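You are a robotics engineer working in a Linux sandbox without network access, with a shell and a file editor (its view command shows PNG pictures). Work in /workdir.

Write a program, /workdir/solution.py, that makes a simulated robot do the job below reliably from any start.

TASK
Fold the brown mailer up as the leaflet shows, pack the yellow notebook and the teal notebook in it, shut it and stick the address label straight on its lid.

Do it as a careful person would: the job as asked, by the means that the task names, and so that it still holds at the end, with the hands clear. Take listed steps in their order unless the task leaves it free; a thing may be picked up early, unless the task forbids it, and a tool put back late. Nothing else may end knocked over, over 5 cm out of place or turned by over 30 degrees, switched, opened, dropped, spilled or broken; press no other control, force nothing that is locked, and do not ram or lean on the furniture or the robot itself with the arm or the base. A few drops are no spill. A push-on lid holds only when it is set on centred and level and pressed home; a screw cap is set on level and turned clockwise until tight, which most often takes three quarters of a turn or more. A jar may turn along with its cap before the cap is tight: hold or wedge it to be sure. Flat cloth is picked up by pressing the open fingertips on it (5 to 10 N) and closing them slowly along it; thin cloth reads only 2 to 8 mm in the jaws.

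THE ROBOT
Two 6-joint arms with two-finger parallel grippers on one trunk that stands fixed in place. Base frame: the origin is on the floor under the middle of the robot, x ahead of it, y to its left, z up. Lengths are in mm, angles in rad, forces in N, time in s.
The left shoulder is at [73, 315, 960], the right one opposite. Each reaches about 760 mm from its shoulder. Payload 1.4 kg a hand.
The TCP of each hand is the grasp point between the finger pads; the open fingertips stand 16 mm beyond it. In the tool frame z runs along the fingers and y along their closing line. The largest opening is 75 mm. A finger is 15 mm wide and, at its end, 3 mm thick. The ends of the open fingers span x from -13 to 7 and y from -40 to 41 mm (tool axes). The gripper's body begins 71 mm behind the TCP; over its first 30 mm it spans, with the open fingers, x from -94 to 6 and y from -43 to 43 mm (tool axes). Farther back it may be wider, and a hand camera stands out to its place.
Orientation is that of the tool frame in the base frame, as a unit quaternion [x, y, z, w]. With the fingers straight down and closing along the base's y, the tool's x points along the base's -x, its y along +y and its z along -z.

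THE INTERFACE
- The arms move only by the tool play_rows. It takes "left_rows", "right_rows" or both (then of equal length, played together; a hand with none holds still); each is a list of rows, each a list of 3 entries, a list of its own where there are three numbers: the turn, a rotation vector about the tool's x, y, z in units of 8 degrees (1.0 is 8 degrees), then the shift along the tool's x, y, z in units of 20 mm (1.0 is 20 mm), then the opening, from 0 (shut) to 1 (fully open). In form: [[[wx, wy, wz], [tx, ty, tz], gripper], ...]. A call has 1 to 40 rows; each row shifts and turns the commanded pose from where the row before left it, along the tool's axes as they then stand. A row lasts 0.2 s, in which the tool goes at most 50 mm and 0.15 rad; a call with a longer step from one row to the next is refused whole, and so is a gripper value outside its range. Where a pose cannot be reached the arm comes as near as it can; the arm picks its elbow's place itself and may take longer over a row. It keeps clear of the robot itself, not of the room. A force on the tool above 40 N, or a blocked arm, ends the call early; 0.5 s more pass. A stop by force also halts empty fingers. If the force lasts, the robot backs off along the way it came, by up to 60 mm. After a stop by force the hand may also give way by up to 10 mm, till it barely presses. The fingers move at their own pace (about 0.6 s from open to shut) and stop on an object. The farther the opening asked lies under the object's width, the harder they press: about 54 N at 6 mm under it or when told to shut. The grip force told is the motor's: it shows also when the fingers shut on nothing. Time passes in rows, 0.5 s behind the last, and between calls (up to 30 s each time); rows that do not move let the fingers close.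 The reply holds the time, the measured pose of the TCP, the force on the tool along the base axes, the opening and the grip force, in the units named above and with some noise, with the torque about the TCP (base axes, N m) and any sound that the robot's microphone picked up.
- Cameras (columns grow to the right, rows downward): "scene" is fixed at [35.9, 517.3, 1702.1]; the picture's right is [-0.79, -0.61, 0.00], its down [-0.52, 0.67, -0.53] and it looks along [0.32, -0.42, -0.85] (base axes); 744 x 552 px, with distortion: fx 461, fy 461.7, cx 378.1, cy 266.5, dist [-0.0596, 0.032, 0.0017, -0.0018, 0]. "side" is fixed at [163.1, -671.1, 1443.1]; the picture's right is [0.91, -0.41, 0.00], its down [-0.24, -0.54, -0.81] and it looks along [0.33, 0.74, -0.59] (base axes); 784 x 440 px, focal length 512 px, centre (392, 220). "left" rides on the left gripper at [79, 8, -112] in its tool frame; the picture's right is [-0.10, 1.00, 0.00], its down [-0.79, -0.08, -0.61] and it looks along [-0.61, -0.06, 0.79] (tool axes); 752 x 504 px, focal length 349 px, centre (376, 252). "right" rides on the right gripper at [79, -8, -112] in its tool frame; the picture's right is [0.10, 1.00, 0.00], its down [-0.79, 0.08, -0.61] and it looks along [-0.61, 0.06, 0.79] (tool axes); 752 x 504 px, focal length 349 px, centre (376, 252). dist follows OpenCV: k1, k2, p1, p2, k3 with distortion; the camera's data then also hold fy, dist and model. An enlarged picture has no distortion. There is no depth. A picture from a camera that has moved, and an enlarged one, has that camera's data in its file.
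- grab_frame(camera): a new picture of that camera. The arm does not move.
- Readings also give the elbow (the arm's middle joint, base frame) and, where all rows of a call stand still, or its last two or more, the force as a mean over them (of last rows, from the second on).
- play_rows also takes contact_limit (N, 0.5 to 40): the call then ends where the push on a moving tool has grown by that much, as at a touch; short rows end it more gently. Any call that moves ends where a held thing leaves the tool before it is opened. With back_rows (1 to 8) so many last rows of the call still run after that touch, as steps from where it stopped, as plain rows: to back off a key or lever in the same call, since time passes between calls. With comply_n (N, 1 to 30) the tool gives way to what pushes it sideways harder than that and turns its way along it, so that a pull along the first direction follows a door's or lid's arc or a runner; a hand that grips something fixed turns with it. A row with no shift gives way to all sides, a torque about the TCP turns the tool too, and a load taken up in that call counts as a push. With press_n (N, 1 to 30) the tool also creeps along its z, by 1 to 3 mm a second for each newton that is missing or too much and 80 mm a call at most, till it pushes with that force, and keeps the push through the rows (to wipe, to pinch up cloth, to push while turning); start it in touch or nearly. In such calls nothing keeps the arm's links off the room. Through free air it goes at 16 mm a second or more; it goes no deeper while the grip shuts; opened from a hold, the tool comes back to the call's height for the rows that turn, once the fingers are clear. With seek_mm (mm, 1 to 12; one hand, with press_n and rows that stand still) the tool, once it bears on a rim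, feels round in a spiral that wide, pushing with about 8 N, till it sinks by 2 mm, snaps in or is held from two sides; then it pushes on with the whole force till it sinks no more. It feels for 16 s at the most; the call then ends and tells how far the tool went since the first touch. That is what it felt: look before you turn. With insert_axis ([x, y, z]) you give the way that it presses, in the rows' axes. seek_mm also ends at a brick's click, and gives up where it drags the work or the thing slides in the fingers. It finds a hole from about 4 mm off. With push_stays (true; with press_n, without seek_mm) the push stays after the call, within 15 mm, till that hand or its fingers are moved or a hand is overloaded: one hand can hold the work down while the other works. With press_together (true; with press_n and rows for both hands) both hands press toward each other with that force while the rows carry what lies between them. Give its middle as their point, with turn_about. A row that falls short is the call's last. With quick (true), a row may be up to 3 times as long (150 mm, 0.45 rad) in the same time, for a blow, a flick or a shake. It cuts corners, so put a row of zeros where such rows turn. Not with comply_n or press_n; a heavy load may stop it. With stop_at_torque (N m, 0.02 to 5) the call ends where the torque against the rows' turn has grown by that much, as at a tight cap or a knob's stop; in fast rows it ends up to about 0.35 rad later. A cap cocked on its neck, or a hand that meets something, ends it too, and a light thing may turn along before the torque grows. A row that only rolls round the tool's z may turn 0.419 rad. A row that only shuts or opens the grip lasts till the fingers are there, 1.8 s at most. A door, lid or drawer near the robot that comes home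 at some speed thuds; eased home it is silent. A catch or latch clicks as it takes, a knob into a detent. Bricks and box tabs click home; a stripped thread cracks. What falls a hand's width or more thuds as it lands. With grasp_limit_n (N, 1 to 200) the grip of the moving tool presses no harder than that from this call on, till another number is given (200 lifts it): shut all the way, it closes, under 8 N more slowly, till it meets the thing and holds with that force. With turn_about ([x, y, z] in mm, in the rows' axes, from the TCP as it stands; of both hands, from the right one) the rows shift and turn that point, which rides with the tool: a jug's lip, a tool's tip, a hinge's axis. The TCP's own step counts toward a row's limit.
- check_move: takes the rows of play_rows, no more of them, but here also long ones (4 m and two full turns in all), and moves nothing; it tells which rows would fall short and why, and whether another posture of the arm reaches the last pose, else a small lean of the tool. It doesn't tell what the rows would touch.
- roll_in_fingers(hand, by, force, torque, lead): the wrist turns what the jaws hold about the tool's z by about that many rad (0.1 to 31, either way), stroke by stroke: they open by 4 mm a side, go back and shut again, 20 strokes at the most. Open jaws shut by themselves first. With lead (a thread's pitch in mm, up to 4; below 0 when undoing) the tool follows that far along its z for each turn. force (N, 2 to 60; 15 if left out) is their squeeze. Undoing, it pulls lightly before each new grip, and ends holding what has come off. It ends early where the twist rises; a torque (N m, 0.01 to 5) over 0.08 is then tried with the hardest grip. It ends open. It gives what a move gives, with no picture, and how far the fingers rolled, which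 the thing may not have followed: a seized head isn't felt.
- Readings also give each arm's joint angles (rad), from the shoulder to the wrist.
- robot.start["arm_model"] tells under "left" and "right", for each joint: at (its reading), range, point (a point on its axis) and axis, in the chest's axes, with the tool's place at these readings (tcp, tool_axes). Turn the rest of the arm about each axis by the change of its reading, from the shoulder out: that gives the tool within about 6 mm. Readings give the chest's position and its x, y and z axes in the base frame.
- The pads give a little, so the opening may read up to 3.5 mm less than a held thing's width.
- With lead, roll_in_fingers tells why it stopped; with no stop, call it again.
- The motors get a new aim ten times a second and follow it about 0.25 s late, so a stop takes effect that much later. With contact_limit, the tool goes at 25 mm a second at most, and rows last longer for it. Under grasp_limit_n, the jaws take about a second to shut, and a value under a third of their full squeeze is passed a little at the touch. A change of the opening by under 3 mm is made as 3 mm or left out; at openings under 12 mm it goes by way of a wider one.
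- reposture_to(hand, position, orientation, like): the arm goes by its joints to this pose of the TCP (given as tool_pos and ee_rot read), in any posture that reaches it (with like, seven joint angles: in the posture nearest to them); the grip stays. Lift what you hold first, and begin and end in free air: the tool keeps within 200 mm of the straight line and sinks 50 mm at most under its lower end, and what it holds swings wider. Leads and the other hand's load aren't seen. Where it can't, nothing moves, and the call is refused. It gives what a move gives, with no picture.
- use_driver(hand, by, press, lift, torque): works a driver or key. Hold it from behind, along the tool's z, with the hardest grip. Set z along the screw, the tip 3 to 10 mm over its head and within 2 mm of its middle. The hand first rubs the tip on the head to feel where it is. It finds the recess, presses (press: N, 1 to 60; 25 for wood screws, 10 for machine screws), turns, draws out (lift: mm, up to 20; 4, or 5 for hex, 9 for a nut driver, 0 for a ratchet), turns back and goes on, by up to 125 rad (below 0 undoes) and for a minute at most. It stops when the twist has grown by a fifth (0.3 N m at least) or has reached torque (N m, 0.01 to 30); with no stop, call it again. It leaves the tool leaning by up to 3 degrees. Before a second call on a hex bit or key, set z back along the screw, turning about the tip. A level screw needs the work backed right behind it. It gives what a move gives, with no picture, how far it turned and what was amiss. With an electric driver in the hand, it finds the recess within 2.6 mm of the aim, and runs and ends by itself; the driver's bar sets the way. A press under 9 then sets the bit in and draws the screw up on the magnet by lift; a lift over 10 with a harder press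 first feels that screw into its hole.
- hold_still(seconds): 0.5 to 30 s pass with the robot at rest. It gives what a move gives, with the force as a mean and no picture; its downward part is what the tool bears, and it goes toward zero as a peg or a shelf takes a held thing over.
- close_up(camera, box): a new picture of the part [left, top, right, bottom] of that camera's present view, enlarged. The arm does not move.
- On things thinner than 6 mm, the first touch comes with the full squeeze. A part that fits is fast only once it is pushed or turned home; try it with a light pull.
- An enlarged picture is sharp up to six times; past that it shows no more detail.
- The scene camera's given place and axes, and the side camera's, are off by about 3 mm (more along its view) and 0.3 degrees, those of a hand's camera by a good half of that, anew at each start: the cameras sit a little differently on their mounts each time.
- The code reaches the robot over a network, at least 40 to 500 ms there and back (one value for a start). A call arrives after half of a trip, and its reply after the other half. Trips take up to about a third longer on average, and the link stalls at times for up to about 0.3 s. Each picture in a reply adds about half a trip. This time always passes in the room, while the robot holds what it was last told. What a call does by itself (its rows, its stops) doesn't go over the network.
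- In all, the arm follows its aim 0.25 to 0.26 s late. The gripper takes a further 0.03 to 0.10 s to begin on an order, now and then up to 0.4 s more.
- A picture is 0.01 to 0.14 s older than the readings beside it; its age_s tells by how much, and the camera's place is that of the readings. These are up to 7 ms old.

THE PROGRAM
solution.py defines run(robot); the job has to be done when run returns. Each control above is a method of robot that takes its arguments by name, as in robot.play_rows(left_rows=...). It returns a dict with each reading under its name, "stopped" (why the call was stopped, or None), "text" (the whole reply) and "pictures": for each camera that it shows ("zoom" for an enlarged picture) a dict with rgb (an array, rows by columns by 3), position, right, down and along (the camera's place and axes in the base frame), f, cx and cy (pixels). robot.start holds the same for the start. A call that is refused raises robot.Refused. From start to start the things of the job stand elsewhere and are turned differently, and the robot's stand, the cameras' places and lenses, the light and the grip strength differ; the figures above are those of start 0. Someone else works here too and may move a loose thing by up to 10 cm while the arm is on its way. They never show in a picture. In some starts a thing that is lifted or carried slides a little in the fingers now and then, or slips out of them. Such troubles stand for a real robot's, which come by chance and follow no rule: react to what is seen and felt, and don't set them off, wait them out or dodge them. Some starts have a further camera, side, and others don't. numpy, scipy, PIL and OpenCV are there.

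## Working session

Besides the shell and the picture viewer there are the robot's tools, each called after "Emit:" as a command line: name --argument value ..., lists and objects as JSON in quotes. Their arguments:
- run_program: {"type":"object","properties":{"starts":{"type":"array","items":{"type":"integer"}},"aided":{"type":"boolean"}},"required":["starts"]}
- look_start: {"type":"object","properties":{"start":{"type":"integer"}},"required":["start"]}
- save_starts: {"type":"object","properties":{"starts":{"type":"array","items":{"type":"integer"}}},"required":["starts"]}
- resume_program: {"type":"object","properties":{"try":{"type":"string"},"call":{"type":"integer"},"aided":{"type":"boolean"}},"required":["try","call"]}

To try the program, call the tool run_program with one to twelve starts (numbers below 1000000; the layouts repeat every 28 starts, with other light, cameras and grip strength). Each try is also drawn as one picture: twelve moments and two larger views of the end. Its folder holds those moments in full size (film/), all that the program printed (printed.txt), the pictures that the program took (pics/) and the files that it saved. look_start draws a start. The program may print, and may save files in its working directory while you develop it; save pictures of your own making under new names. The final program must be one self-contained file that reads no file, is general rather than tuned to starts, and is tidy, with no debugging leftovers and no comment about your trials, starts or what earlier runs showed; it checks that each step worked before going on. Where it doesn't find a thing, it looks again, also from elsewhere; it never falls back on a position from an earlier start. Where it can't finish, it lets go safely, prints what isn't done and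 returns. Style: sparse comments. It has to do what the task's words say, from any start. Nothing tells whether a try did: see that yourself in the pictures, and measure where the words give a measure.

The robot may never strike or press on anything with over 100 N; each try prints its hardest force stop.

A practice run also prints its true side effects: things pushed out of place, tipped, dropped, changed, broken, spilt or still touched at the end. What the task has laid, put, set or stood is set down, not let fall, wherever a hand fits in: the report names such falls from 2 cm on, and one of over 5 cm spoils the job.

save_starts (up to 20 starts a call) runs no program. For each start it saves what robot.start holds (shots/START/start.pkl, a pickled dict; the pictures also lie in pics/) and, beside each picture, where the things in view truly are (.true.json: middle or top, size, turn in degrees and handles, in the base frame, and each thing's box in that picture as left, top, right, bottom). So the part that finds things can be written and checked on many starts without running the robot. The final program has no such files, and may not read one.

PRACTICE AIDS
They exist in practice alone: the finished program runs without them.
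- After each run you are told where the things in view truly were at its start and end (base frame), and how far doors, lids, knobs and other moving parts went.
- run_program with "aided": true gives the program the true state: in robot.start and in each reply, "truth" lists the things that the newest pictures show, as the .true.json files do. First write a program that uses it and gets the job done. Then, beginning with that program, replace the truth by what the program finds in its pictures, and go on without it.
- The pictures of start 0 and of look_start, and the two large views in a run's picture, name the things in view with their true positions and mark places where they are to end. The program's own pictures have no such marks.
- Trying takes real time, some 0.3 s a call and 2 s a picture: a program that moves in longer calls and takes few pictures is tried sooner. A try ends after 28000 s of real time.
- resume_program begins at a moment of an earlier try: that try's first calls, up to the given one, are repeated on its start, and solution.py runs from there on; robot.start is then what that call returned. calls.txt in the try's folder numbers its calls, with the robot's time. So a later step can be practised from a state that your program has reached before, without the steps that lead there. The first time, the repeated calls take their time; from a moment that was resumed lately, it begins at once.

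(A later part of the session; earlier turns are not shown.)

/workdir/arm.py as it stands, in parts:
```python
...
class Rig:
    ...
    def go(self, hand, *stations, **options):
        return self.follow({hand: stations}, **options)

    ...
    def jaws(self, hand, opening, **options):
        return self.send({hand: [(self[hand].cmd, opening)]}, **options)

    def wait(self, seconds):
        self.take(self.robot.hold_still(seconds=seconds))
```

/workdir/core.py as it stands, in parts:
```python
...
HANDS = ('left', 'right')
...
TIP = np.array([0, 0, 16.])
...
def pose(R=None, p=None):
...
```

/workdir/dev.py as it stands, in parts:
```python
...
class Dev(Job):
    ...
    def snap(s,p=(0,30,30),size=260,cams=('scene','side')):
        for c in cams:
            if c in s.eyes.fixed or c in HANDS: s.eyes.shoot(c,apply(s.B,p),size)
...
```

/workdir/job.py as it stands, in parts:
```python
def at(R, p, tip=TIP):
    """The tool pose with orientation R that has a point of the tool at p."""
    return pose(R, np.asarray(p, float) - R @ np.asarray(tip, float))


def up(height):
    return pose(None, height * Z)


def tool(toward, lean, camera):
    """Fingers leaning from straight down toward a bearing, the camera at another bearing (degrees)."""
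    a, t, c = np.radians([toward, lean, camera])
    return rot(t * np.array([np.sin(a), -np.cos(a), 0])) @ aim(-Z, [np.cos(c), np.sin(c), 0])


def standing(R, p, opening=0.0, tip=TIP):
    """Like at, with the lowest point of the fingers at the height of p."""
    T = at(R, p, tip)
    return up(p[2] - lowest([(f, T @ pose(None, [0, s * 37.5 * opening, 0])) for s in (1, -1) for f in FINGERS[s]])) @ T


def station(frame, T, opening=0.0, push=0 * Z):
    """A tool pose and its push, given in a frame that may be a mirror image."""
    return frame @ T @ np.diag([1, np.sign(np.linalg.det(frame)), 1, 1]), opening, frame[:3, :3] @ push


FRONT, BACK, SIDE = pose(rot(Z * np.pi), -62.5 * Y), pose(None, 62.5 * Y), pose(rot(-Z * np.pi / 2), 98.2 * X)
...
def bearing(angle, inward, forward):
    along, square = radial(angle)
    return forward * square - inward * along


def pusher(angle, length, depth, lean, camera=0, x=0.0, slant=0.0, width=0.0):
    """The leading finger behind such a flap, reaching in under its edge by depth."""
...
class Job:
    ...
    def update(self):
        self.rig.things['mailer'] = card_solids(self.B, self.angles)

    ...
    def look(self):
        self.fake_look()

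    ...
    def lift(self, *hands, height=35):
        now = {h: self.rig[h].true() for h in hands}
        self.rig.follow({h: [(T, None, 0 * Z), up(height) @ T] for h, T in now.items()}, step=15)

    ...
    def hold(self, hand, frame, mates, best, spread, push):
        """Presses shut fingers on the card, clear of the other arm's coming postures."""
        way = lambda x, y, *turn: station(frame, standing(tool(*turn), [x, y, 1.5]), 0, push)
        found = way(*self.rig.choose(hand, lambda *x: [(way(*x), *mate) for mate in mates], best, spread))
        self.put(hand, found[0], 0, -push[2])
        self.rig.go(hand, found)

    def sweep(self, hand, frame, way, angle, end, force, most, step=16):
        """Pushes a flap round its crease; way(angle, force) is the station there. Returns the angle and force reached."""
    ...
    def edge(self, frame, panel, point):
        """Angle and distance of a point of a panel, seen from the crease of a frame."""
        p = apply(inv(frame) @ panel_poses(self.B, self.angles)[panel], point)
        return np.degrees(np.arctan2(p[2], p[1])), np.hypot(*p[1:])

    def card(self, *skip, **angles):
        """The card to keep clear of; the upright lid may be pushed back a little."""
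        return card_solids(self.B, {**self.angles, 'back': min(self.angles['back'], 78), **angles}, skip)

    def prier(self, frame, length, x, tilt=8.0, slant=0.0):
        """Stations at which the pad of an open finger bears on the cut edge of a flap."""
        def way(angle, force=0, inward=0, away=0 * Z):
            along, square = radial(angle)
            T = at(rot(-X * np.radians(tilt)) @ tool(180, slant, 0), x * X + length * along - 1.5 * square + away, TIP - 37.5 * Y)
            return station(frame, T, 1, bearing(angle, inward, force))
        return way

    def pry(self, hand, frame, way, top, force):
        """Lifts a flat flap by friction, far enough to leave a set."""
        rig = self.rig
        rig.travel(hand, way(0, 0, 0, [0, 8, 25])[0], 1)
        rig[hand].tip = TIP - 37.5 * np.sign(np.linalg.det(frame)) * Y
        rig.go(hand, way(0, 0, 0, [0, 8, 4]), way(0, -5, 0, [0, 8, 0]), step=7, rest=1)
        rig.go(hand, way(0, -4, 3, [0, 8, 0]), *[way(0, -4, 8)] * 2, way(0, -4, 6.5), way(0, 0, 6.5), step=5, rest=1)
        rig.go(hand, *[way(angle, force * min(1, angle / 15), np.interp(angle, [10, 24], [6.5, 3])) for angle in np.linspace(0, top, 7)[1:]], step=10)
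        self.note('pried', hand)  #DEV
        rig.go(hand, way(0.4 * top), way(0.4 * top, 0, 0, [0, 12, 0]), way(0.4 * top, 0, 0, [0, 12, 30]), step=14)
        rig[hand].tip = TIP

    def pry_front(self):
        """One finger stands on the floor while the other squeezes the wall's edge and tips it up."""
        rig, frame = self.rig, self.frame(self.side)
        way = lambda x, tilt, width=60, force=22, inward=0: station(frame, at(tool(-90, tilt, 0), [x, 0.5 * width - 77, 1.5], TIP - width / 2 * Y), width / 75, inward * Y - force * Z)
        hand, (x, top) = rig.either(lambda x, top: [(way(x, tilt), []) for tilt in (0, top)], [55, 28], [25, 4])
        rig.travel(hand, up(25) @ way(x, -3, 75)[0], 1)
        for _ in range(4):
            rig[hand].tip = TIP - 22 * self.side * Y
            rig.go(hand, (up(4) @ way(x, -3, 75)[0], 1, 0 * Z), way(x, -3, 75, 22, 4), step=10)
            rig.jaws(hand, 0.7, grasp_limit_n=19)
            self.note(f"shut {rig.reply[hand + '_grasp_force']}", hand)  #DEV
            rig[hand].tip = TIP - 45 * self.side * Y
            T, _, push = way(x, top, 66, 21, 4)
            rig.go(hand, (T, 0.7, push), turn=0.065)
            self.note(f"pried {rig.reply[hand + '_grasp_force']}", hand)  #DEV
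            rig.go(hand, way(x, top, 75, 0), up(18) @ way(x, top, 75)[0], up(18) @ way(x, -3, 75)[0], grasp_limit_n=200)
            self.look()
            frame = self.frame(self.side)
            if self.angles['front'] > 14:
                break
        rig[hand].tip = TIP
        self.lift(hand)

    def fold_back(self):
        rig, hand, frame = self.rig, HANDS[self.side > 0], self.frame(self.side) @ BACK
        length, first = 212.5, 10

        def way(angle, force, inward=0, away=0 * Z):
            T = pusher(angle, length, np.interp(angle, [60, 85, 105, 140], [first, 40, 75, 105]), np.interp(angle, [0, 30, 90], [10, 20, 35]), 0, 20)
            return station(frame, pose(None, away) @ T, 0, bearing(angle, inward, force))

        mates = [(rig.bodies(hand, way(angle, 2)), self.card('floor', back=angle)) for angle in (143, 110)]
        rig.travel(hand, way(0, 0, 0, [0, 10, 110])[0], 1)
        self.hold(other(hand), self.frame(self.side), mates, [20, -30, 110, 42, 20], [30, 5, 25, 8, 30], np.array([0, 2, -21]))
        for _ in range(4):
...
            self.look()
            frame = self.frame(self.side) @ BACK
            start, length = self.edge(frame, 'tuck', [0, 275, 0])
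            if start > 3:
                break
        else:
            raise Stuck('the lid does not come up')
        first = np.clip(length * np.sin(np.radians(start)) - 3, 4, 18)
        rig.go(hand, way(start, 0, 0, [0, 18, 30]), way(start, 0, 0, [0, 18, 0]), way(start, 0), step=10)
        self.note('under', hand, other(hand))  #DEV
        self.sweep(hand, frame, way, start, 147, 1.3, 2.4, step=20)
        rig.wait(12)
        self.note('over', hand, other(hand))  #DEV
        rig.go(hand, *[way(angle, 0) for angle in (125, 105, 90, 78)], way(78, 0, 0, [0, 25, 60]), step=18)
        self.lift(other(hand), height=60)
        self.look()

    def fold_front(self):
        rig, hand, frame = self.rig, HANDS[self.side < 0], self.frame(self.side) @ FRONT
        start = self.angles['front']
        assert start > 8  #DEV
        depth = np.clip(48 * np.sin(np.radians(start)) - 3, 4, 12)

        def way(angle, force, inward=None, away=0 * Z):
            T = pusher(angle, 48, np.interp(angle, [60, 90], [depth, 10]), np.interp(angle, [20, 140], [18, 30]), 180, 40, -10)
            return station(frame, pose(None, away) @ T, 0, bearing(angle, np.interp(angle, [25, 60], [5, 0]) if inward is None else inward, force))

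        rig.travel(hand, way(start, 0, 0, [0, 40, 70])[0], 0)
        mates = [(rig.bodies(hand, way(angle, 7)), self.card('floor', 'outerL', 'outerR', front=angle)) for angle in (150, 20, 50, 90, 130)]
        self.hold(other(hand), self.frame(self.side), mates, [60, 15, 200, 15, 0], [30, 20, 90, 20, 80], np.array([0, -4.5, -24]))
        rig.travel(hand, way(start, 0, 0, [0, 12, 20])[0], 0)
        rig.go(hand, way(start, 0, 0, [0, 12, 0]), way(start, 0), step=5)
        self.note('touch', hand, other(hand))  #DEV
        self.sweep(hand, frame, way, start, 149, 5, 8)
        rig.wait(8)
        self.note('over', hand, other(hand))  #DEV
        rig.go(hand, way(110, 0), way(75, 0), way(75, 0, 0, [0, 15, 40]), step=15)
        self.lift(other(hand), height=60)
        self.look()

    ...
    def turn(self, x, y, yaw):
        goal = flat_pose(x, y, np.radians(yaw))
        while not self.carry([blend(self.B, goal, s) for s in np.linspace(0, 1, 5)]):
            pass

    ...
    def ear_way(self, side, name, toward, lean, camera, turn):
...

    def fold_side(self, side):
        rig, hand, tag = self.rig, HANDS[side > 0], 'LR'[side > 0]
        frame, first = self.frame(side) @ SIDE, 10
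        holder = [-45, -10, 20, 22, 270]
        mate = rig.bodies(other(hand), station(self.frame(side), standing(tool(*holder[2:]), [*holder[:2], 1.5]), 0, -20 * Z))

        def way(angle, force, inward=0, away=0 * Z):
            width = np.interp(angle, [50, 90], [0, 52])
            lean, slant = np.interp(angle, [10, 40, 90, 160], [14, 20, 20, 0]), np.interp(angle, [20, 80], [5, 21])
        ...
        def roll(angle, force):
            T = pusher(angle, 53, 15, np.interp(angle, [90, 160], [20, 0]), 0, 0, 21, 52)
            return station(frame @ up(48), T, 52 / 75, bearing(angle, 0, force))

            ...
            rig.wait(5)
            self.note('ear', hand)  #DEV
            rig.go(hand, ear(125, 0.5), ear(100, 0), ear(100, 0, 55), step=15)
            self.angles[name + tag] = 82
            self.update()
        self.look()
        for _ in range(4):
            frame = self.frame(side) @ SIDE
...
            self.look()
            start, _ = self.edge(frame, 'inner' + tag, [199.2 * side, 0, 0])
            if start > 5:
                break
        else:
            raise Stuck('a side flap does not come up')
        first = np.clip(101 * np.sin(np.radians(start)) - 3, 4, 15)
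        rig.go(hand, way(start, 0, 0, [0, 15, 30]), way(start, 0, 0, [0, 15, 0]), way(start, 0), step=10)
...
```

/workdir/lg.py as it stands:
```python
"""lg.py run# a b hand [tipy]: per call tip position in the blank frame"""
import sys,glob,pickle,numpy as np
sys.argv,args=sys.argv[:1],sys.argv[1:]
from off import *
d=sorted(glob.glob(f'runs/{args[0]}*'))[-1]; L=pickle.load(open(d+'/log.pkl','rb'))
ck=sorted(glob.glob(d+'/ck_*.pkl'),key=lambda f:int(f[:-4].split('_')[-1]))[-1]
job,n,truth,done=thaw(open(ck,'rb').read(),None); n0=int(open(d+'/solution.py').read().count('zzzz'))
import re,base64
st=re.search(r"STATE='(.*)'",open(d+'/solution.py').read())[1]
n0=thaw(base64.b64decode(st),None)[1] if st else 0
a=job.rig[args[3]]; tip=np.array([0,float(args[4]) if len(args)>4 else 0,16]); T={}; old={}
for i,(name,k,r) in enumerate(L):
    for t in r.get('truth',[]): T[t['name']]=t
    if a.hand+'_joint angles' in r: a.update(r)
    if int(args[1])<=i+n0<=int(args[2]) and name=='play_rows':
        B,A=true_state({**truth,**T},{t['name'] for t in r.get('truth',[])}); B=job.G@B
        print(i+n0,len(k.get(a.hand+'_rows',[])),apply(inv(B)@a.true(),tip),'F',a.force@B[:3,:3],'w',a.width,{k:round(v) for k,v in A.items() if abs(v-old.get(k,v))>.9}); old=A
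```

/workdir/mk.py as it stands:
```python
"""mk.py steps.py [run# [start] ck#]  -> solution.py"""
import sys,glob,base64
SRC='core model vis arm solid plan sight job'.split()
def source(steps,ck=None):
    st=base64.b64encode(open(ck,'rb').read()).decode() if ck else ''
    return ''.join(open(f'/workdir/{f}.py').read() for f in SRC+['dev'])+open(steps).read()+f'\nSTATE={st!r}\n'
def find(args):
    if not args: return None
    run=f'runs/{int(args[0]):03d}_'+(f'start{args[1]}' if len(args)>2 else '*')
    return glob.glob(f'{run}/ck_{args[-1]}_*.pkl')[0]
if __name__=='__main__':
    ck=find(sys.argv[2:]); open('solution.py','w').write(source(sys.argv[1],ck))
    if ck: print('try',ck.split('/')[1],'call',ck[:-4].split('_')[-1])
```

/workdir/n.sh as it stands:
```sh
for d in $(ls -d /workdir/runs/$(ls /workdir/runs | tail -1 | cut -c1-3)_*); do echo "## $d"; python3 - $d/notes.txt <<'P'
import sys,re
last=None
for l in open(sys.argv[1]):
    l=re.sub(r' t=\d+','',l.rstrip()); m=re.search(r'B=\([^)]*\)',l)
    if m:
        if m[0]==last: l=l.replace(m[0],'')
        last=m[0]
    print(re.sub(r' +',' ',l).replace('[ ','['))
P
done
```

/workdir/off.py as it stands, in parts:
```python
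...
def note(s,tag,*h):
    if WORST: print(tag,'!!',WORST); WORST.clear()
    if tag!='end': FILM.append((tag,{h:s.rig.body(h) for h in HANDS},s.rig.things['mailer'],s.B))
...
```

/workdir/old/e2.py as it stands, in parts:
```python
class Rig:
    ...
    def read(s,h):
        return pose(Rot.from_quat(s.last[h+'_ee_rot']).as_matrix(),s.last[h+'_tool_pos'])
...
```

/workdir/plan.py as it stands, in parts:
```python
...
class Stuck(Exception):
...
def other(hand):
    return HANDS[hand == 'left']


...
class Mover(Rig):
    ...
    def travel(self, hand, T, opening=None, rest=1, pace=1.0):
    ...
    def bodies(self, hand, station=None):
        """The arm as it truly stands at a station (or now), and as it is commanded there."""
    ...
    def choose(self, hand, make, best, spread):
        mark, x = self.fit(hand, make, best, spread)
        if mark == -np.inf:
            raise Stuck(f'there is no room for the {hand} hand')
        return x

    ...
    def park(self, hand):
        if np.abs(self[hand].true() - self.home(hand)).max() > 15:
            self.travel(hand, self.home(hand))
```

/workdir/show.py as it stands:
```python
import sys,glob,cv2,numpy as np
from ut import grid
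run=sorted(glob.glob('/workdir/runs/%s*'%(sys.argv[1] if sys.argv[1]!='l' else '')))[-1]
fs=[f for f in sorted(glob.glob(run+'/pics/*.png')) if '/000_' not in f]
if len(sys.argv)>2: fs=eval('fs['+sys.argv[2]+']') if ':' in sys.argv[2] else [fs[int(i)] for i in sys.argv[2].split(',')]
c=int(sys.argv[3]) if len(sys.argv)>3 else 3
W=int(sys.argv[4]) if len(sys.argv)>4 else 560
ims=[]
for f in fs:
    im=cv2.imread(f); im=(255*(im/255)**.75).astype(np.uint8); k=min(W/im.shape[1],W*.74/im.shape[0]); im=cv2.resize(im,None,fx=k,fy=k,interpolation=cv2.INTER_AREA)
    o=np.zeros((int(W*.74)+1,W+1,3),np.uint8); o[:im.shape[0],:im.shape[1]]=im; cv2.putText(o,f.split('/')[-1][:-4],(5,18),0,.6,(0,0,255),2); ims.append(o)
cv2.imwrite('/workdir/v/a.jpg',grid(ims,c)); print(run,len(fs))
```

```bash
cd /workdir
python - <<'E'
s=open('job.py').read()
a=s.index("    def pry(self"); b=s.index("    def pry_front")
s=s[:a]+'''    def pry(self, hand, way, tops, force):
        """Lifts a flat flap by friction: a little, so that the pad can get below its edge, then far enough to leave a set."""
        rig = self.rig
        rig.travel(hand, way(0, 0, 0, [0, 8, 25])[0], 1)
        for top in tops:
            rig.go(hand, way(0, 0, 0, [0, 8, 4]), way(0, -5, 0, [0, 8, 0]), step=7, rest=1)
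            rig.go(hand, way(0, -4, 3, [0, 8, 0]), *[way(0, -4, 7.5)] * 2, way(0, -4, 6.5), way(0, 0, 6.5), step=5, rest=1)
            arc = np.linspace(0, top, int(top / 6) + 1)[1:]
            rig.go(hand, *[way(angle, force * min(1, angle / 15), np.interp(angle, [16, 28], [6.5, 3.5])) for angle in arc], step=10, rest=8)
            self.note('pried', hand)  #DEV
            rig.go(hand, way(0.4 * top, 0, 2), way(0.4 * top), way(0.4 * top, 0, 0, [0, 12, 0]), step=14)
            self.note('let go')  #DEV
        rig.go(hand, way(0.4 * top, 0, 0, [0, 12, 30]), step=14)

'''+s[b:]
s=s.replace("self.pry(hand, frame, self.prier(frame, 212.5, 20), 40, 1.3)","rig[hand].tip = TIP - 37.5 * self.side * Y\n            self.pry(hand, self.prier(frame, 212.5, 20), (10, 36), 1.3)\n            rig[hand].tip = TIP")
s=s.replace("self.pry(hand, frame, self.prier(frame, 101, 8), 40, 1.7)","rig[hand].tip = TIP - 37.5 * side * Y\n            self.pry(hand, self.prier(frame, 101, 8), (14, 38), 1.7)\n            rig[hand].tip = TIP")
# split ears from the side wall so that each has a checkpoint
open('job.py','w').write(s)
E
cat > st.py <<'E'
STEPS=['calibrate','fake_survey','sides','pry_front','fold_back','fold_front','turn(400,35,-90)','fold_side(1)']
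FAKE=[{},{'outerR':12},{'outerR':90,'topR':90,'innerR':90,'front':85,'back':85,'fearR':90,'bearR':90},{},{'outerL':12},{}]
E
python off.py st.py 49 7 2>&1 | tail -40;  python mk.py st.py 49 7
```

```text
fit right [138.1  33.  214.    0.1] 20.0
fit right [142.3  16.3 247.8   0.3] 20.0
fit left [-44.9 -11.7  38.5  19.8 314.4] 20.0
== fold_side(1) 9.9s cpu, t=374
try 049_start19 call 130
```

```bash
cd /workdir && python - <<'E'
s=open('job.py').read()
a=s.index("    def fold_side(self, side):")
s=s[:a]+'''    def flap_way(self, side, first):
        frame = self.frame(side) @ SIDE

        def way(angle, force, inward=0, away=0 * Z):
            width = np.interp(angle, [50, 90], [0, 52])
            lean, slant = np.interp(angle, [10, 40, 90, 160], [14, 20, 20, 0]), np.interp(angle, [20, 80], [5, 21])
            T = pusher(angle, 101, np.interp(angle, [50, 90], [first, 15]), lean, 0, 0, slant, width)
            return station(frame, pose(None, away) @ T, width / 75, bearing(angle, inward, force))
        return way

    def roll_way(self, side, angle, force):
        T = pusher(angle, 53, 15, np.interp(angle, [90, 160], [20, 0]), 0, 0, 21, 52)
        return station(self.frame(side) @ SIDE @ up(48), T, 52 / 75, bearing(angle, 0, force))

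    def wipe_way(self, side, angle, force):
        c, s = np.cos(np.radians(angle)), np.sin(np.radians(angle))
        inner, outer = -6.8 - 30 * c, np.interp(angle, [0, 15, 35], [15, 15, 3])
        return station(self.frame(side) @ SIDE, at(tool(180, 21, 0), [0, (inner + outer) / 2, 50 - 32 * s]), (outer - inner) / 75, -force * c * Z)

    def fold_ears(self, side):
        rig, hand, tag = self.rig, HANDS[side > 0], 'LR'[side > 0]
        holder = [-45, -10, 20, 22, 270]
        mate = rig.bodies(other(hand), station(self.frame(side), standing(tool(*holder[2:]), [*holder[:2], 1.5]), 0, -20 * Z))
        behind = {name: self.angles[name + tag] - 20 for name in ('bear', 'fear')}
        ears, mates = {}, [rig.bodies(hand, s) for s in (self.roll_way(side, 185, 5), self.wipe_way(side, 70, 5), self.roll_way(side, 120, 5))]
        for name in ('bear', 'fear'):
            make = lambda *x: [(self.ear_way(side, name, *x)(angle, 1.5), mate, self.card(name + tag, 'floor')) for angle in (148, behind[name], 40, 100)]
            found = rig.choose(hand, make, [140, 20, 250, 0.2], [60, 15, 70, 0.4])
            ears[name] = self.ear_way(side, name, *found)
            mates += [rig.bodies(hand, ears[name](angle, 1.5)) for angle in (148, 90)]
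        rig.park(hand)
        self.hold(other(hand), self.frame(side), [(m, self.card('floor')) for m in mates], holder, [25, 20, 60, 12, 60], np.array([2, 0, -21]))
        for name, ear in ears.items():
            rig.travel(hand, ear(behind[name], 0, 45)[0], 0)
            rig.go(hand, ear(behind[name]), *[ear(angle, 1.1) for angle in np.linspace(behind[name] + 20, 145, 10)], step=9, rest=1)
            rig.wait(5)
            self.note('ear', hand)  #DEV
            rig.go(hand, ear(125, 0.5), ear(100, 0), ear(100, 0, 55), step=15)
            self.angles[name + tag] = 85
            self.update()
        self.look()

    def raise_side(self, side):
        rig, hand = self.rig, HANDS[side > 0]
        for _ in range(4):
            frame = self.frame(side) @ SIDE
            rig[hand].tip = TIP - 37.5 * side * Y
            self.pry(hand, self.prier(frame, 101, 8), (14, 38), 1.7)
            rig[hand].tip = TIP
            self.look()
            start, _ = self.edge(frame, 'inner' + 'LR'[side > 0], [199.2 * side, 0, 0])
            if start > 5:
                break
        else:
            raise Stuck('a side flap does not come up')
        way = self.flap_way(side, np.clip(101 * np.sin(np.radians(start)) - 3, 4, 15))
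        rig.go(hand, way(start, 0, 0, [0, 15, 30]), way(start, 0, 0, [0, 15, 0]), way(start, 0), step=10)
        self.note('under', hand, other(hand))  #DEV
        self.sweep(hand, frame, way, start, 90, 1.8, 4, step=20)
        self.snap((60 * side, 0, 40), 130)  #DEV

    def roll_side(self, side):
        rig, hand = self.rig, HANDS[side > 0]
        rig[hand].tip = TIP - 28.5 * side * Y
        self.sweep(hand, self.frame(side) @ SIDE @ up(48), lambda *x: self.roll_way(side, *x), 90, 180, 3, 7, step=18)
        self.snap((60 * side, 0, 40), 130)  #DEV
        for angle in (0, 15, 35, 55, 70):
            rig.go(hand, self.wipe_way(side, angle, 6), step=6, rest=1)
            self.note(f'wipe {angle}', hand)  #DEV
        self.snap((60 * side, 0, 40), 130)  #DEV
        rig.jaws(hand, 0, grasp_limit_n=25)
        self.note('shut', hand)  #DEV
        rig.jaws(hand, 0.35, grasp_limit_n=200)
        rig[hand].tip = TIP
        self.lift(hand, height=70)
        self.lift(other(hand), height=70)
        self.look()
'''
open('job.py','w').write(s)
E
sed -i "s/'fold_side(1)'/'fold_ears(1)','raise_side(1)','roll_side(1)'/" st.py
python off.py st.py 49 7 2>&1 | tail -40;  python mk.py st.py 49 7
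```

```text
fit right [139.   28.5 211.2   0.1] 20.0
fit right [142.3  16.3 247.8   0.3] 20.0
fit left [-49.  -11.9  48.1  20.5 300.2] 20.0
== fold_ears(1) 5.4s cpu, t=322
== raise_side(1) 0.9s cpu, t=359
== roll_side(1) 0.2s cpu, t=377
try 049_start19 call 130
```

Emit:
resume_program --try "049_start19" --call 130 --aided true

```text
start 19: the program ran to its end; ended at 402 s after 55 calls; force stops 0; side effects: sampler right inner is still touched; picture: runs/050_start19/film.png
truly, at the start (base frame, mm): brown mailer middle [400.0, 119.0, 761.0], turned 163.0 degrees; yellow notebook middle [401.0, 386.0, 815.0], turned 180.0 degrees; brown mailer inside top [399.0, 116.0, 763.0], turned 163.0 degrees; teal notebook middle [405.0, 330.0, 815.0], turned 180.0 degrees; address label middle [278.0, -277.0, 835.0], turned -113.0 degrees; brown mailer right front ear middle [309.0, 237.0, 761.0], turned to -0.0 degrees (shut 90.0, open 0.0); brown mailer right lid wing middle [249.0, -16.0, 761.0], turned to 0.0 degrees (shut 90.0, open 0.0); brown mailer right back ear middle [258.0, 74.0, 761.0], turned to 0.0 degrees (shut 90.0, open 0.0); brown mailer right outer wall middle [283.0, 156.0, 761.0], turned to 0.0 degrees (shut 90.0, open 0.0); brown mailer lid middle [349.0, -44.0, 761.0], turned to -0.0 degrees (shut 90.0, open 0.0); brown mailer right wall top middle [257.0, 164.0, 761.0], turned to 0.0 degrees (shut 90.0, open 0.0); brown mailer right inner wall middle [232.0, 172.0, 761.0], turned to 0.0 degrees (shut 90.0, open 0.0); brown mailer back wall middle [374.0, 37.0, 761.0], turned to -0.0 degrees (shut 90.0, open 0.0); brown mailer front wall middle [426.0, 202.0, 761.0], turned to 0.0 degrees (shut 90.0, open 0.0); sample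 holder middle [403.0, 358.0, 776.0], turned -85.0 degrees; brown mailer tuck flap middle [325.0, -122.0, 761.0], turned to -0.0 degrees (shut 90.0, open 0.0)
truly, at the end (base frame, mm): brown mailer middle [399.0, 36.0, 761.0], turned -90.0 degrees; yellow notebook middle [401.0, 386.0, 815.0], turned 180.0 degrees; brown mailer inside top [403.0, 36.0, 763.0], turned -90.0 degrees; teal notebook middle [405.0, 330.0, 815.0], turned 180.0 degrees; address label middle [278.0, -277.0, 835.0], turned -113.0 degrees; brown mailer right inner wall middle [399.0, -74.0, 823.0], turned to 63.7 degrees (shut 90.0, open 0.0); brown mailer right wall top middle [399.0, -91.0, 804.0], turned to 20.2 degrees (shut 90.0, open 0.0); brown mailer right back ear middle [439.0, -61.0, 790.0], turned to 87.3 degrees (shut 90.0, open 0.0); brown mailer right outer wall middle [399.0, -77.0, 781.0], turned to 55.2 degrees (shut 90.0, open 0.0); brown mailer right front ear middle [360.0, -61.0, 788.0], turned to 85.6 degrees (shut 90.0, open 0.0); brown mailer right lid wing middle [484.0, -69.0, 871.0], turned to -0.2 degrees (shut 90.0, open 0.0); brown mailer front wall middle [333.0, 36.0, 785.0], turned to 81.4 degrees (shut 90.0, open 0.0); brown mailer left front ear middle [331.0, 158.0, 784.0], turned to -6.0 degrees (shut 90.0, open 0.0); brown mailer left outer wall middle [400.0, 158.0, 762.0], turned to 0.0 degrees (shut 90.0, open 0.0); brown mailer left lid wing middle [485.0, 140.0, 871.0], turned to 0.0 degrees (shut 90.0, open 0.0); brown mailer lid middle [484.0, 35.0, 868.0], turned to 0.7 degrees (shut 90.0, open 0.0)
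truly, parts that move: brown mailer right front ear turns from 90 (shut) to 0 (open) degrees: -0 at the start, -17.6 to 146.6 on the way, 85.6 at the end; brown mailer right lid wing turns from 90 (shut) to 0 (open) degrees: 0 at the start, -0.2 to 0 on the way, -0.2 at the end; brown mailer right back ear turns from 90 (shut) to 0 (open) degrees: 0 at the start, -8 to 149.2 on the way, 87.3 at the end; brown mailer right outer wall turns from 90 (shut) to 0 (open) degrees: 0 at the start, 0 to 93.5 on the way, 55.2 at the end; brown mailer lid turns from 90 (shut) to 0 (open) degrees: -0 at the start, -0.4 to 14.5 on the way, 0.7 at the end; brown mailer right wall top turns from 90 (shut) to 0 (open) degrees: 0 at the start, 0 to 44.9 on the way, 20.2 at the end; brown mailer right inner wall turns from 90 (shut) to 0 (open) degrees: 0 at the start, 0 to 110.1 on the way, 63.7 at the end; brown mailer back wall turns from 90 (shut) to 0 (open) degrees: -0 at the start, -0 to 138.3 on the way, 77.9 at the end
```

```bash
cd /workdir && sh n.sh | cut -c1-190
```

```text
## /workdir/runs/050_start19
== fold_ears(1)
fit right [139. 28.5 211.2 0.1] 20.0
fit right [142.3 16.3 247.8 0.3] 20.0
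fit left [-49. -11.9 48.1 20.5 300.2] 20.0
ear #136 B=(402.5,35.6,-90.2) bearR=149 back=73 |r e=[-0.8 5.1 1.4] F=[-0.4 0.3 -0.2] w=0
ear #140 fearR=147 bearR=87 front=83 |r e=[1.4 -5.6 -0.3] F=[-0.7 -0.3 -0. ] w=0
done 52s #144 fearR=86 front=82
== raise_side(1)
pried #148 outerR=6 topR=8 innerR=8 |r e=[-2.6 -1.2 0.8] F=[-6.7 0.3 -0.3] w=75
let go #149 outerR=1 topR=1 innerR=1
pried #152 B=(403.1,35.6,-90.2) outerR=29 topR=12 innerR=11 back=72 |r e=[-5.6 1.5 0.8] F=[-3.2 -0.1 0.3] w=75
let go #153 outerR=12 topR=1 innerR=1
under #157 |r e=[2.4 -0.1 -0.1] F=[-0.6 -0. -0.3] w=0 |l e=[-3.5 -10. -4.7] F=[1.8 0.3 -22.7] w=0
sweep 33 lag -0 rho 94/90 R 1.8 #158 outerR=28 topR=8 innerR=6
sweep 54 lag -0 rho 90/88 R 1.7 #159 outerR=45 topR=12 innerR=10
sweep 74 lag -2 rho 87/87 R 1.7 #160 outerR=71 topR=7 innerR=6
sweep 90 lag -1 rho 82/81 R 1.4 #161 fearR=89 bearR=88 outerR=87
done 45s #164 B=(403.1,35.4,-90.4)
== roll_side(1)
sweep 108 lag -2 rho 47/50 R 3.0 #165 fearR=107 bearR=97 outerR=92 topR=12 innerR=10
sweep 128 lag -3 rho 40/40 R 2.8 #166 fearR=113 bearR=99 topR=26 innerR=12
sweep 150 lag -4 rho 31/30 R 2.5 #167 bearR=102 topR=45 innerR=14
sweep 172 lag -11 rho 25/21 R 2.2 #168 fearR=119 bearR=101 outerR=94 topR=38 innerR=44
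sweep 180 lag -21 rho 22/19 R 1.8 #169 topR=35 innerR=54
wipe 0 #172 bearR=100 topR=34 innerR=60 |r e=[2.8 1.3 3.9] F=[-1.1 -0. -7.5] w=52
wipe 15 #173 fearR=110 bearR=98 topR=30 innerR=71 back=73 |r e=[2.7 1.3 8.6] F=[-1.8 0.9 -10.5] w=52
wipe 35 #174 fearR=100 bearR=94 outerR=92 topR=23 innerR=88 |r e=[-2.4 2.9 13. ] F=[-0.9 1.3 -10.3] w=35
wipe 55 #175 fearR=96 bearR=93 topR=18 innerR=100 back=74 |r e=[-2.6 2.9 19.7] F=[-2. 2.3 -13.4] w=29
wipe 70 #176 B=(403.2,35.6,-90.1) fearR=93 topR=17 innerR=107 back=75 |r e=[-3.9 2.5 22.7] F=[-1.7 2.7 -14.2] w=24
shut #179 bearR=92 topR=18 innerR=110 back=76 |r e=[-2.2 2.7 22.6] F=[-2.1 2.7 -14.4] w=21
 [181] stopped in r .. stopped in row 6 (right hand): the held thing left the tool; the commanded pose is now the measured one
done 33s #185 B=(403.2,35.4,-90.2) fearR=86 bearR=87 outerR=55 topR=20 innerR=64 back=78
```

```bash
cd /workdir
python - <<'E'
s=open('job.py').read()
s=s.replace("width = np.interp(angle, [50, 90], [0, 52])","width = np.interp(angle, [50, 90], [0, 20])")
a=s.index("    def roll_way"); b=s.index("    def wipe_way")
s=s[:a]+'''    def roll_way(self, side, angle, force, outward=0):
        T = pusher(angle, 53, np.interp(angle, [90, 180], [13, 16]), np.interp(angle, [90, 160], [20, 0]), 0, 0, 21, 20)
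        return station(self.frame(side) @ SIDE @ up(48), T, 20 / 75, bearing(angle, outward, force))

'''+s[b:]
a=s.index("    def roll_side")
s=s[:a]+'''    def roll_side(self, side):
        rig, hand = self.rig, HANDS[side > 0]
        for angle, force, outward in ((90, 2, 0), (120, 2.7, 0), (150, 3, 0.5), (170, 4, 1), (180, 8, 1.5), (180, 15, 2)):
            rig.go(hand, self.roll_way(side, angle, force, outward), step=7)
            self.note(f'roll {angle}', hand)  #DEV
        rig.wait(5)
        self.note('pressed', hand)  #DEV
        self.snap((60 * side, 0, 40), 130)  #DEV
        rig.go(hand, self.roll_way(side, 180, 5, 1))
        for angle in (0, 15, 35, 55, 70):
            rig.go(hand, self.wipe_way(side, angle, 5), step=6, rest=1)
            self.note(f'wipe {angle}', hand)  #DEV
        self.snap((60 * side, 0, 40), 130)  #DEV
        rig.jaws(hand, 0, grasp_limit_n=25)
        self.note('shut', hand)  #DEV
        rig.jaws(hand, 0.6, grasp_limit_n=200)
        self.lift(hand, height=70)
        self.lift(other(hand), height=70)
        self.look()
'''
open('job.py','w').write(s)
E
python off.py st.py 50 8 2>&1 | tail -40;  python mk.py st.py 50 9
```

```text
== raise_side(1) 1.6s cpu, t=401
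end !! {'left table': -1.8}
== roll_side(1) 0.2s cpu, t=423
try 050_start19 call 164
```

Emit:
resume_program --try "050_start19" --call 164 --aided true

```text
start 19: the program ran to its end; ended at 411 s after 24 calls; force stops 0; side effects: none; picture: runs/051_start19/film.png
truly, at the start (base frame, mm): brown mailer middle [400.0, 119.0, 761.0], turned 163.0 degrees; yellow notebook middle [401.0, 386.0, 815.0], turned 180.0 degrees; brown mailer inside top [399.0, 116.0, 763.0], turned 163.0 degrees; teal notebook middle [405.0, 330.0, 815.0], turned 180.0 degrees; address label middle [278.0, -277.0, 835.0], turned -113.0 degrees; brown mailer right front ear middle [309.0, 237.0, 761.0], turned to -0.0 degrees (shut 90.0, open 0.0); brown mailer right lid wing middle [249.0, -16.0, 761.0], turned to 0.0 degrees (shut 90.0, open 0.0); brown mailer right back ear middle [258.0, 74.0, 761.0], turned to 0.0 degrees (shut 90.0, open 0.0); brown mailer right outer wall middle [283.0, 156.0, 761.0], turned to 0.0 degrees (shut 90.0, open 0.0); brown mailer lid middle [349.0, -44.0, 761.0], turned to -0.0 degrees (shut 90.0, open 0.0); brown mailer right wall top middle [257.0, 164.0, 761.0], turned to 0.0 degrees (shut 90.0, open 0.0); brown mailer right inner wall middle [232.0, 172.0, 761.0], turned to 0.0 degrees (shut 90.0, open 0.0); brown mailer back wall middle [374.0, 37.0, 761.0], turned to -0.0 degrees (shut 90.0, open 0.0); brown mailer front wall middle [426.0, 202.0, 761.0], turned to 0.0 degrees (shut 90.0, open 0.0); sample holder middle [403.0, 358.0, 776.0], turned -85.0 degrees; brown mailer tuck flap middle [325.0, -122.0, 761.0], turned to -0.0 degrees (shut 90.0, open 0.0)
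truly, at the end (base frame, mm): brown mailer middle [399.0, 36.0, 761.0], turned -90.0 degrees; yellow notebook middle [401.0, 386.0, 815.0], turned 180.0 degrees; brown mailer inside top [403.0, 36.0, 763.0], turned -90.0 degrees; teal notebook middle [405.0, 330.0, 815.0], turned 180.0 degrees; address label middle [278.0, -277.0, 835.0], turned -113.0 degrees; brown mailer right inner wall middle [398.0, -88.0, 829.0], turned to 27.5 degrees (shut 90.0, open 0.0); brown mailer right wall top middle [398.0, -93.0, 803.0], turned to 22.4 degrees (shut 90.0, open 0.0); brown mailer right front ear middle [358.0, -62.0, 789.0], turned to 84.6 degrees (shut 90.0, open 0.0); brown mailer right outer wall middle [398.0, -77.0, 781.0], turned to 52.6 degrees (shut 90.0, open 0.0); brown mailer right back ear middle [441.0, -61.0, 791.0], turned to 85.9 degrees (shut 90.0, open 0.0); brown mailer front wall middle [332.0, 36.0, 785.0], turned to 78.7 degrees (shut 90.0, open 0.0); brown mailer left front ear middle [330.0, 158.0, 783.0], turned to -6.0 degrees (shut 90.0, open 0.0); brown mailer right lid wing middle [492.0, -69.0, 869.0], turned to -0.2 degrees (shut 90.0, open 0.0); brown mailer left outer wall middle [400.0, 158.0, 762.0], turned to 0.0 degrees (shut 90.0, open 0.0); brown mailer back wall middle [468.0, 35.0, 785.0], turned to 73.7 degrees (shut 90.0, open 0.0); brown mailer left lid wing middle [493.0, 140.0, 869.0], turned to 0.0 degrees (shut 90.0, open 0.0)
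truly, parts that move: brown mailer right front ear turns from 90 (shut) to 0 (open) degrees: -0 at the start, -6.1 to 146.6 on the way, 84.6 at the end; brown mailer right lid wing turns from 90 (shut) to 0 (open) degrees: 0 at the start, -0.2 to 0 on the way, -0.2 at the end; brown mailer right back ear turns from 90 (shut) to 0 (open) degrees: 0 at the start, -1 to 149.2 on the way, 85.9 at the end; brown mailer right outer wall turns from 90 (shut) to 0 (open) degrees: 0 at the start, 0 to 93 on the way, 52.6 at the end; brown mailer lid turns from 90 (shut) to 0 (open) degrees: -0 at the start, -0 to 0.8 on the way, 0.8 at the end; brown mailer right wall top turns from 90 (shut) to 0 (open) degrees: 0 at the start, 0 to 44.8 on the way, 22.4 at the end; brown mailer right inner wall turns from 90 (shut) to 0 (open) degrees: 0 at the start, 0 to 52.8 on the way, 27.5 at the end; brown mailer back wall turns from 90 (shut) to 0 (open) degrees: -0 at the start, -0 to 76.8 on the way, 73.7 at the end
```

```bash
cd /workdir && sh n.sh | cut -c1-190; python show.py l 0:4 4 480
```

```text
## /workdir/runs/051_start19
== roll_side(1)
roll 90 #165 B=(403.1,35.4,-90.4) fearR=90 bearR=91 outerR=90 topR=5 innerR=4 |r e=[-4.6 -0.3 0.1] F=[-0.4 -0.5 1.8] w=20
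roll 120 #166 fearR=111 bearR=98 outerR=93 topR=18 innerR=12 |r e=[-2.2 0. 1.2] F=[-1.7 -0.3 -0.6] w=20
roll 150 #167 bearR=102 topR=45 innerR=16 |r e=[-1.1 0.5 1.3] F=[-0.8 0.1 -3.1] w=20
roll 170 #168 bearR=100 topR=36 innerR=51 |r e=[1.7 0.6 1.6] F=[0.2 -0.1 -4.7] w=20
roll 180 #169 fearR=106 innerR=53 |r e=[4. 1.1 6.7] F=[0.2 0.8 -13.5] w=20
roll 180 #170 topR=37 |r e=[5.4 1.1 6. ] F=[0.6 0.7 -21. ] w=20
pressed #171 B=(403.0,35.2,-90.4) fearR=103 outerR=92 topR=41 innerR=50 back=73 |r e=[4.9 1.1 5.2] F=[0.8 0.7 -20.6] w=20
wipe 0 #175 fearR=86 bearR=86 outerR=45 topR=32 innerR=33 |r e=[19. -2. -4.] F=[-2.6 -0.8 -4.7] w=52
wipe 15 #176 outerR=53 topR=23 innerR=28 |r e=[16.8 -6.7 -11.8] F=[-1.4 -0.8 -0.9] w=52
wipe 35 #177 outerR=70 topR=22 |r e=[15.6 -10.1 -8.8] F=[-1.5 0.4 -2.7] w=35
wipe 55 #178 B=(403.2,35.2,-90.2) outerR=67 topR=25 innerR=30 |r e=[16.7 -11.2 -2.2] F=[-2.7 1.2 -6.1] w=27
wipe 70 #179 fearR=84 |r e=[15.5 -11.4 1.9] F=[-2.7 2. -8. ] w=21
shut #182 outerR=71 topR=19 innerR=26 front=79 |r e=[14.1 -11. 4.5] F=[-2.3 2.4 -9. ] w=18
done 40s #188 outerR=53 topR=22 innerR=28
/workdir/runs/051_start19 4
```

View /workdir/v/a.jpg

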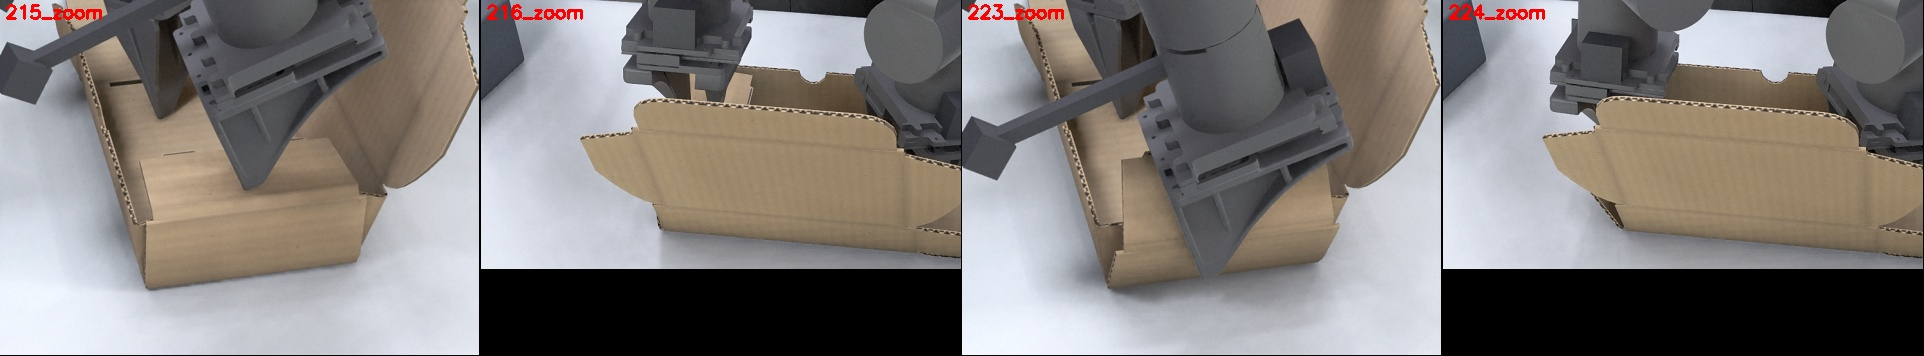

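```bash
cd /workdir; ls runs/051_start19/pics; python lg.py 051 165 176 right -11.5
```

```text
215_zoom.json
215_zoom.png
216_zoom.json
216_zoom.png
223_zoom.json
223_zoom.png
224_zoom.json
224_zoom.png
230_zoom.json
230_zoom.png
231_zoom.json
231_zoom.png
165 3 [117.4   0.3  79.7] F [ 3.1  0.4 -0.4] w 19.8 {}
166 4 [101.1   0.5  78.8] F [ 5.7 -3.6  1.9] w 19.8 {'fearR': 111, 'bearR': 98, 'outerR': 93, 'topR': 18, 'innerR': 12}
167 3 [88.7  0.9 68.3] F [ 6.5 -5.4  3.2] w 19.8 {'bearR': 102, 'topR': 45, 'innerR': 16}
168 2 [87.2  0.9 57.6] F [ 5.2 -5.1  6.9] w 19.9 {'bearR': 100, 'topR': 36, 'innerR': 51}
169 2 [89.   1.5 56.4] F [-0.6 -0.4 13.3] w 19.9 {'fearR': 106, 'innerR': 53}
170 3 [90.4  1.4 55.8] F [-1.  -1.1 19.3] w 19.9 {'topR': 37}
174 3 [88.2  1.6 55.6] F [ 0.7 -3.9 10.3] w 19.9 {'fearR': 102, 'topR': 43, 'innerR': 48, 'back': 74}
175 4 [117.4  -1.5  46.8] F [2.4 0.  3.6] w 52.0 {'fearR': 86, 'bearR': 86, 'outerR': 45, 'topR': 32, 'innerR': 33}
176 3 [115.8  -6.3  30.6] F [1.9 1.1 1.6] w 51.9 {'outerR': 53, 'topR': 23, 'innerR': 28}
```

```bash
cd /workdir
python - <<'E'
s=open('job.py').read()
s=s.replace("width = np.interp(angle, [50, 90], [0, 20])","width = np.interp(angle, [50, 90], [0, 52])")
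a=s.index("    def roll_way"); b=s.index("    def fold_ears")
s=s[:a]+'''    def roll_way(self, side, angle, force, outward=0):
        T = pusher(angle, 53, np.interp(angle, [90, 180], [13, 16]), np.interp(angle, [90, 160], [20, 0]), 0, 0, 21, 52)
        return station(self.frame(side) @ SIDE @ up(48), T, 52 / 75, bearing(angle, outward, force))

    def wipe_way(self, side, angle, force):
        c, s = np.cos(np.radians(angle)), np.sin(np.radians(angle))
        inner, outer = -6.8 - 30 * c, np.interp(angle, [0, 15, 35], [15, 15, 3])
        return station(self.frame(side) @ SIDE, at(tool(180, 21, 0), [0, (inner + outer) / 2, 50 - 32 * s]), (outer - inner) / 75, -force * c * Z - c * Y)

'''+s[b:]
a=s.index("    def roll_side")
s=s[:a]+'''    def roll_side(self, side):
        rig, hand = self.rig, HANDS[side > 0]
        for angle, force, outward in ((90, 2, 0), (120, 2.7, 0), (150, 3, 0), (170, 3, -0.5), (180, 3, -1)):
            rig.go(hand, self.roll_way(side, angle, force, outward), step=7)
            self.note(f'roll {angle}', hand)  #DEV
        self.snap((60 * side, 0, 40), 130)  #DEV
        for angle in (0, 15, 35, 55, 70):
            rig.go(hand, self.wipe_way(side, angle, 4), step=6, rest=1)
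            self.note(f'wipe {angle}', hand)  #DEV
        self.snap((60 * side, 0, 40), 130)  #DEV
        rig.jaws(hand, 0, grasp_limit_n=25)
        self.note('shut', hand)  #DEV
        rig.jaws(hand, 0.6, grasp_limit_n=200)
        self.lift(hand, height=70)
        self.lift(other(hand), height=70)
        self.look()
'''
s=s.replace("np.interp(angle, [60, 85, 105, 140], [first, 40, 75, 105])","np.interp(angle, [60, 85, 105, 130], [first, 40, 75, 174])")
s=s.replace('''        self.sweep(hand, frame, way, start, 147, 1.3, 2.4, step=20)
        rig.wait(12)
''','''        self.sweep(hand, frame, way, start, 105, 1.3, 2.4, step=20)
        rig.go(hand, *[way(angle, force, 0.7 * force) for angle, force in ((110, 1.9), (117, 2.6), (124, 3.8), (130, 5.5))], step=10, rest=1)
        self.note('slid', hand, other(hand))  #DEV
        self.sweep(hand, frame, way, 130, 155, 6, 12, step=12)
        rig.wait(10)
''')
s=s.replace("rig.go(hand, *[way(angle, 0) for angle in (125, 105, 90, 78)], way(78, 0, 0, [0, 25, 60]), step=18)",
 "rig.go(hand, way(130, 3), *[way(angle, 0) for angle in (118, 105, 90)], way(90, 0, 0, [0, 30, 60]), step=16)")
s=s.replace("mates = [(rig.bodies(hand, way(angle, 2)), self.card('floor', back=angle)) for angle in (143, 110)]",
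 "mates = [(rig.bodies(hand, way(angle, force)), self.card('floor', back=min(angle, 143))) for angle, force in ((155, 10), (110, 2))]")
s=s.replace("self.sweep(hand, frame, way, start, 149, 5, 8)\n        rig.wait(8)","self.sweep(hand, frame, way, start, 155, 5, 12)\n        rig.wait(8)")
s=s.replace("way(110, 0), way(75, 0), way(75, 0, 0, [0, 15, 40])","way(130, 3), way(105, 0), way(82, 0), way(82, 0, 0, [0, 15, 40])")
open('job.py','w').write(s)
E
cat > st.py <<'E'
STEPS=['calibrate','fake_survey','sides','pry_front','fold_back','fold_front','turn(400,35,-90)','fold_ears(1)','raise_side(1)','roll_side(1)']
FAKE=[{'back':8,'lid':1},{'back':90,'lid':1,'bearR':-20,'bearL':-20},{'front':90,'fearR':-20,'fearL':-20},{},{},{'outerR':12},{'outerR':90,'topR':90,'innerR':90,'front':85,'back':85,'fearR':90,'bearR':90},{},{'outerL':12},{}]
E
python off.py st.py 43 4 2>&1 | tail -40;  python mk.py st.py 43 4
```

```text
fit left [ -0.2 -33.3  94.   50.    7. ] 12.6
under !! {'right feeder': 6.8}
== fold_back 2.2s cpu, t=193
fit right [ 41.5   5.4 192.1  32.4  -0.4] 20.0
touch !! {'left holder': 9.5}
== fold_front 3.4s cpu, t=225
fit left [55.  -6.3  9.4  8.1] 6.8
    why [{'j6': 7}, {'j4': 7}, {}, {}, {}, {'card wingL': 10}, {'j6': 7}]
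fit right [-39.9  15.4  25.7  14.6] -26.4
    why [{'card tuck': -26}, {'reach': 1}, {}, {}, {}, {'card tuck': -1}, {'card lid': -16, 'card tuck': -26}]
gripped !! {'right slack': -4.1, 'left slack': 7.1}
end !! {'left slack': 6.8}
== turn(400,35,-90) 3.8s cpu, t=250
fit right [152.6  31.9 215.8   0.2] 20.0
fit right [125.3  11.2 217.6   0.1] 20.0
fit left [-47.5  -7.7  43.5  21.2 261.2] 18.9
== fold_ears(1) 4.3s cpu, t=280
== raise_side(1) 0.5s cpu, t=316
== roll_side(1) 0.2s cpu, t=335
try 043_start19 call 61
```

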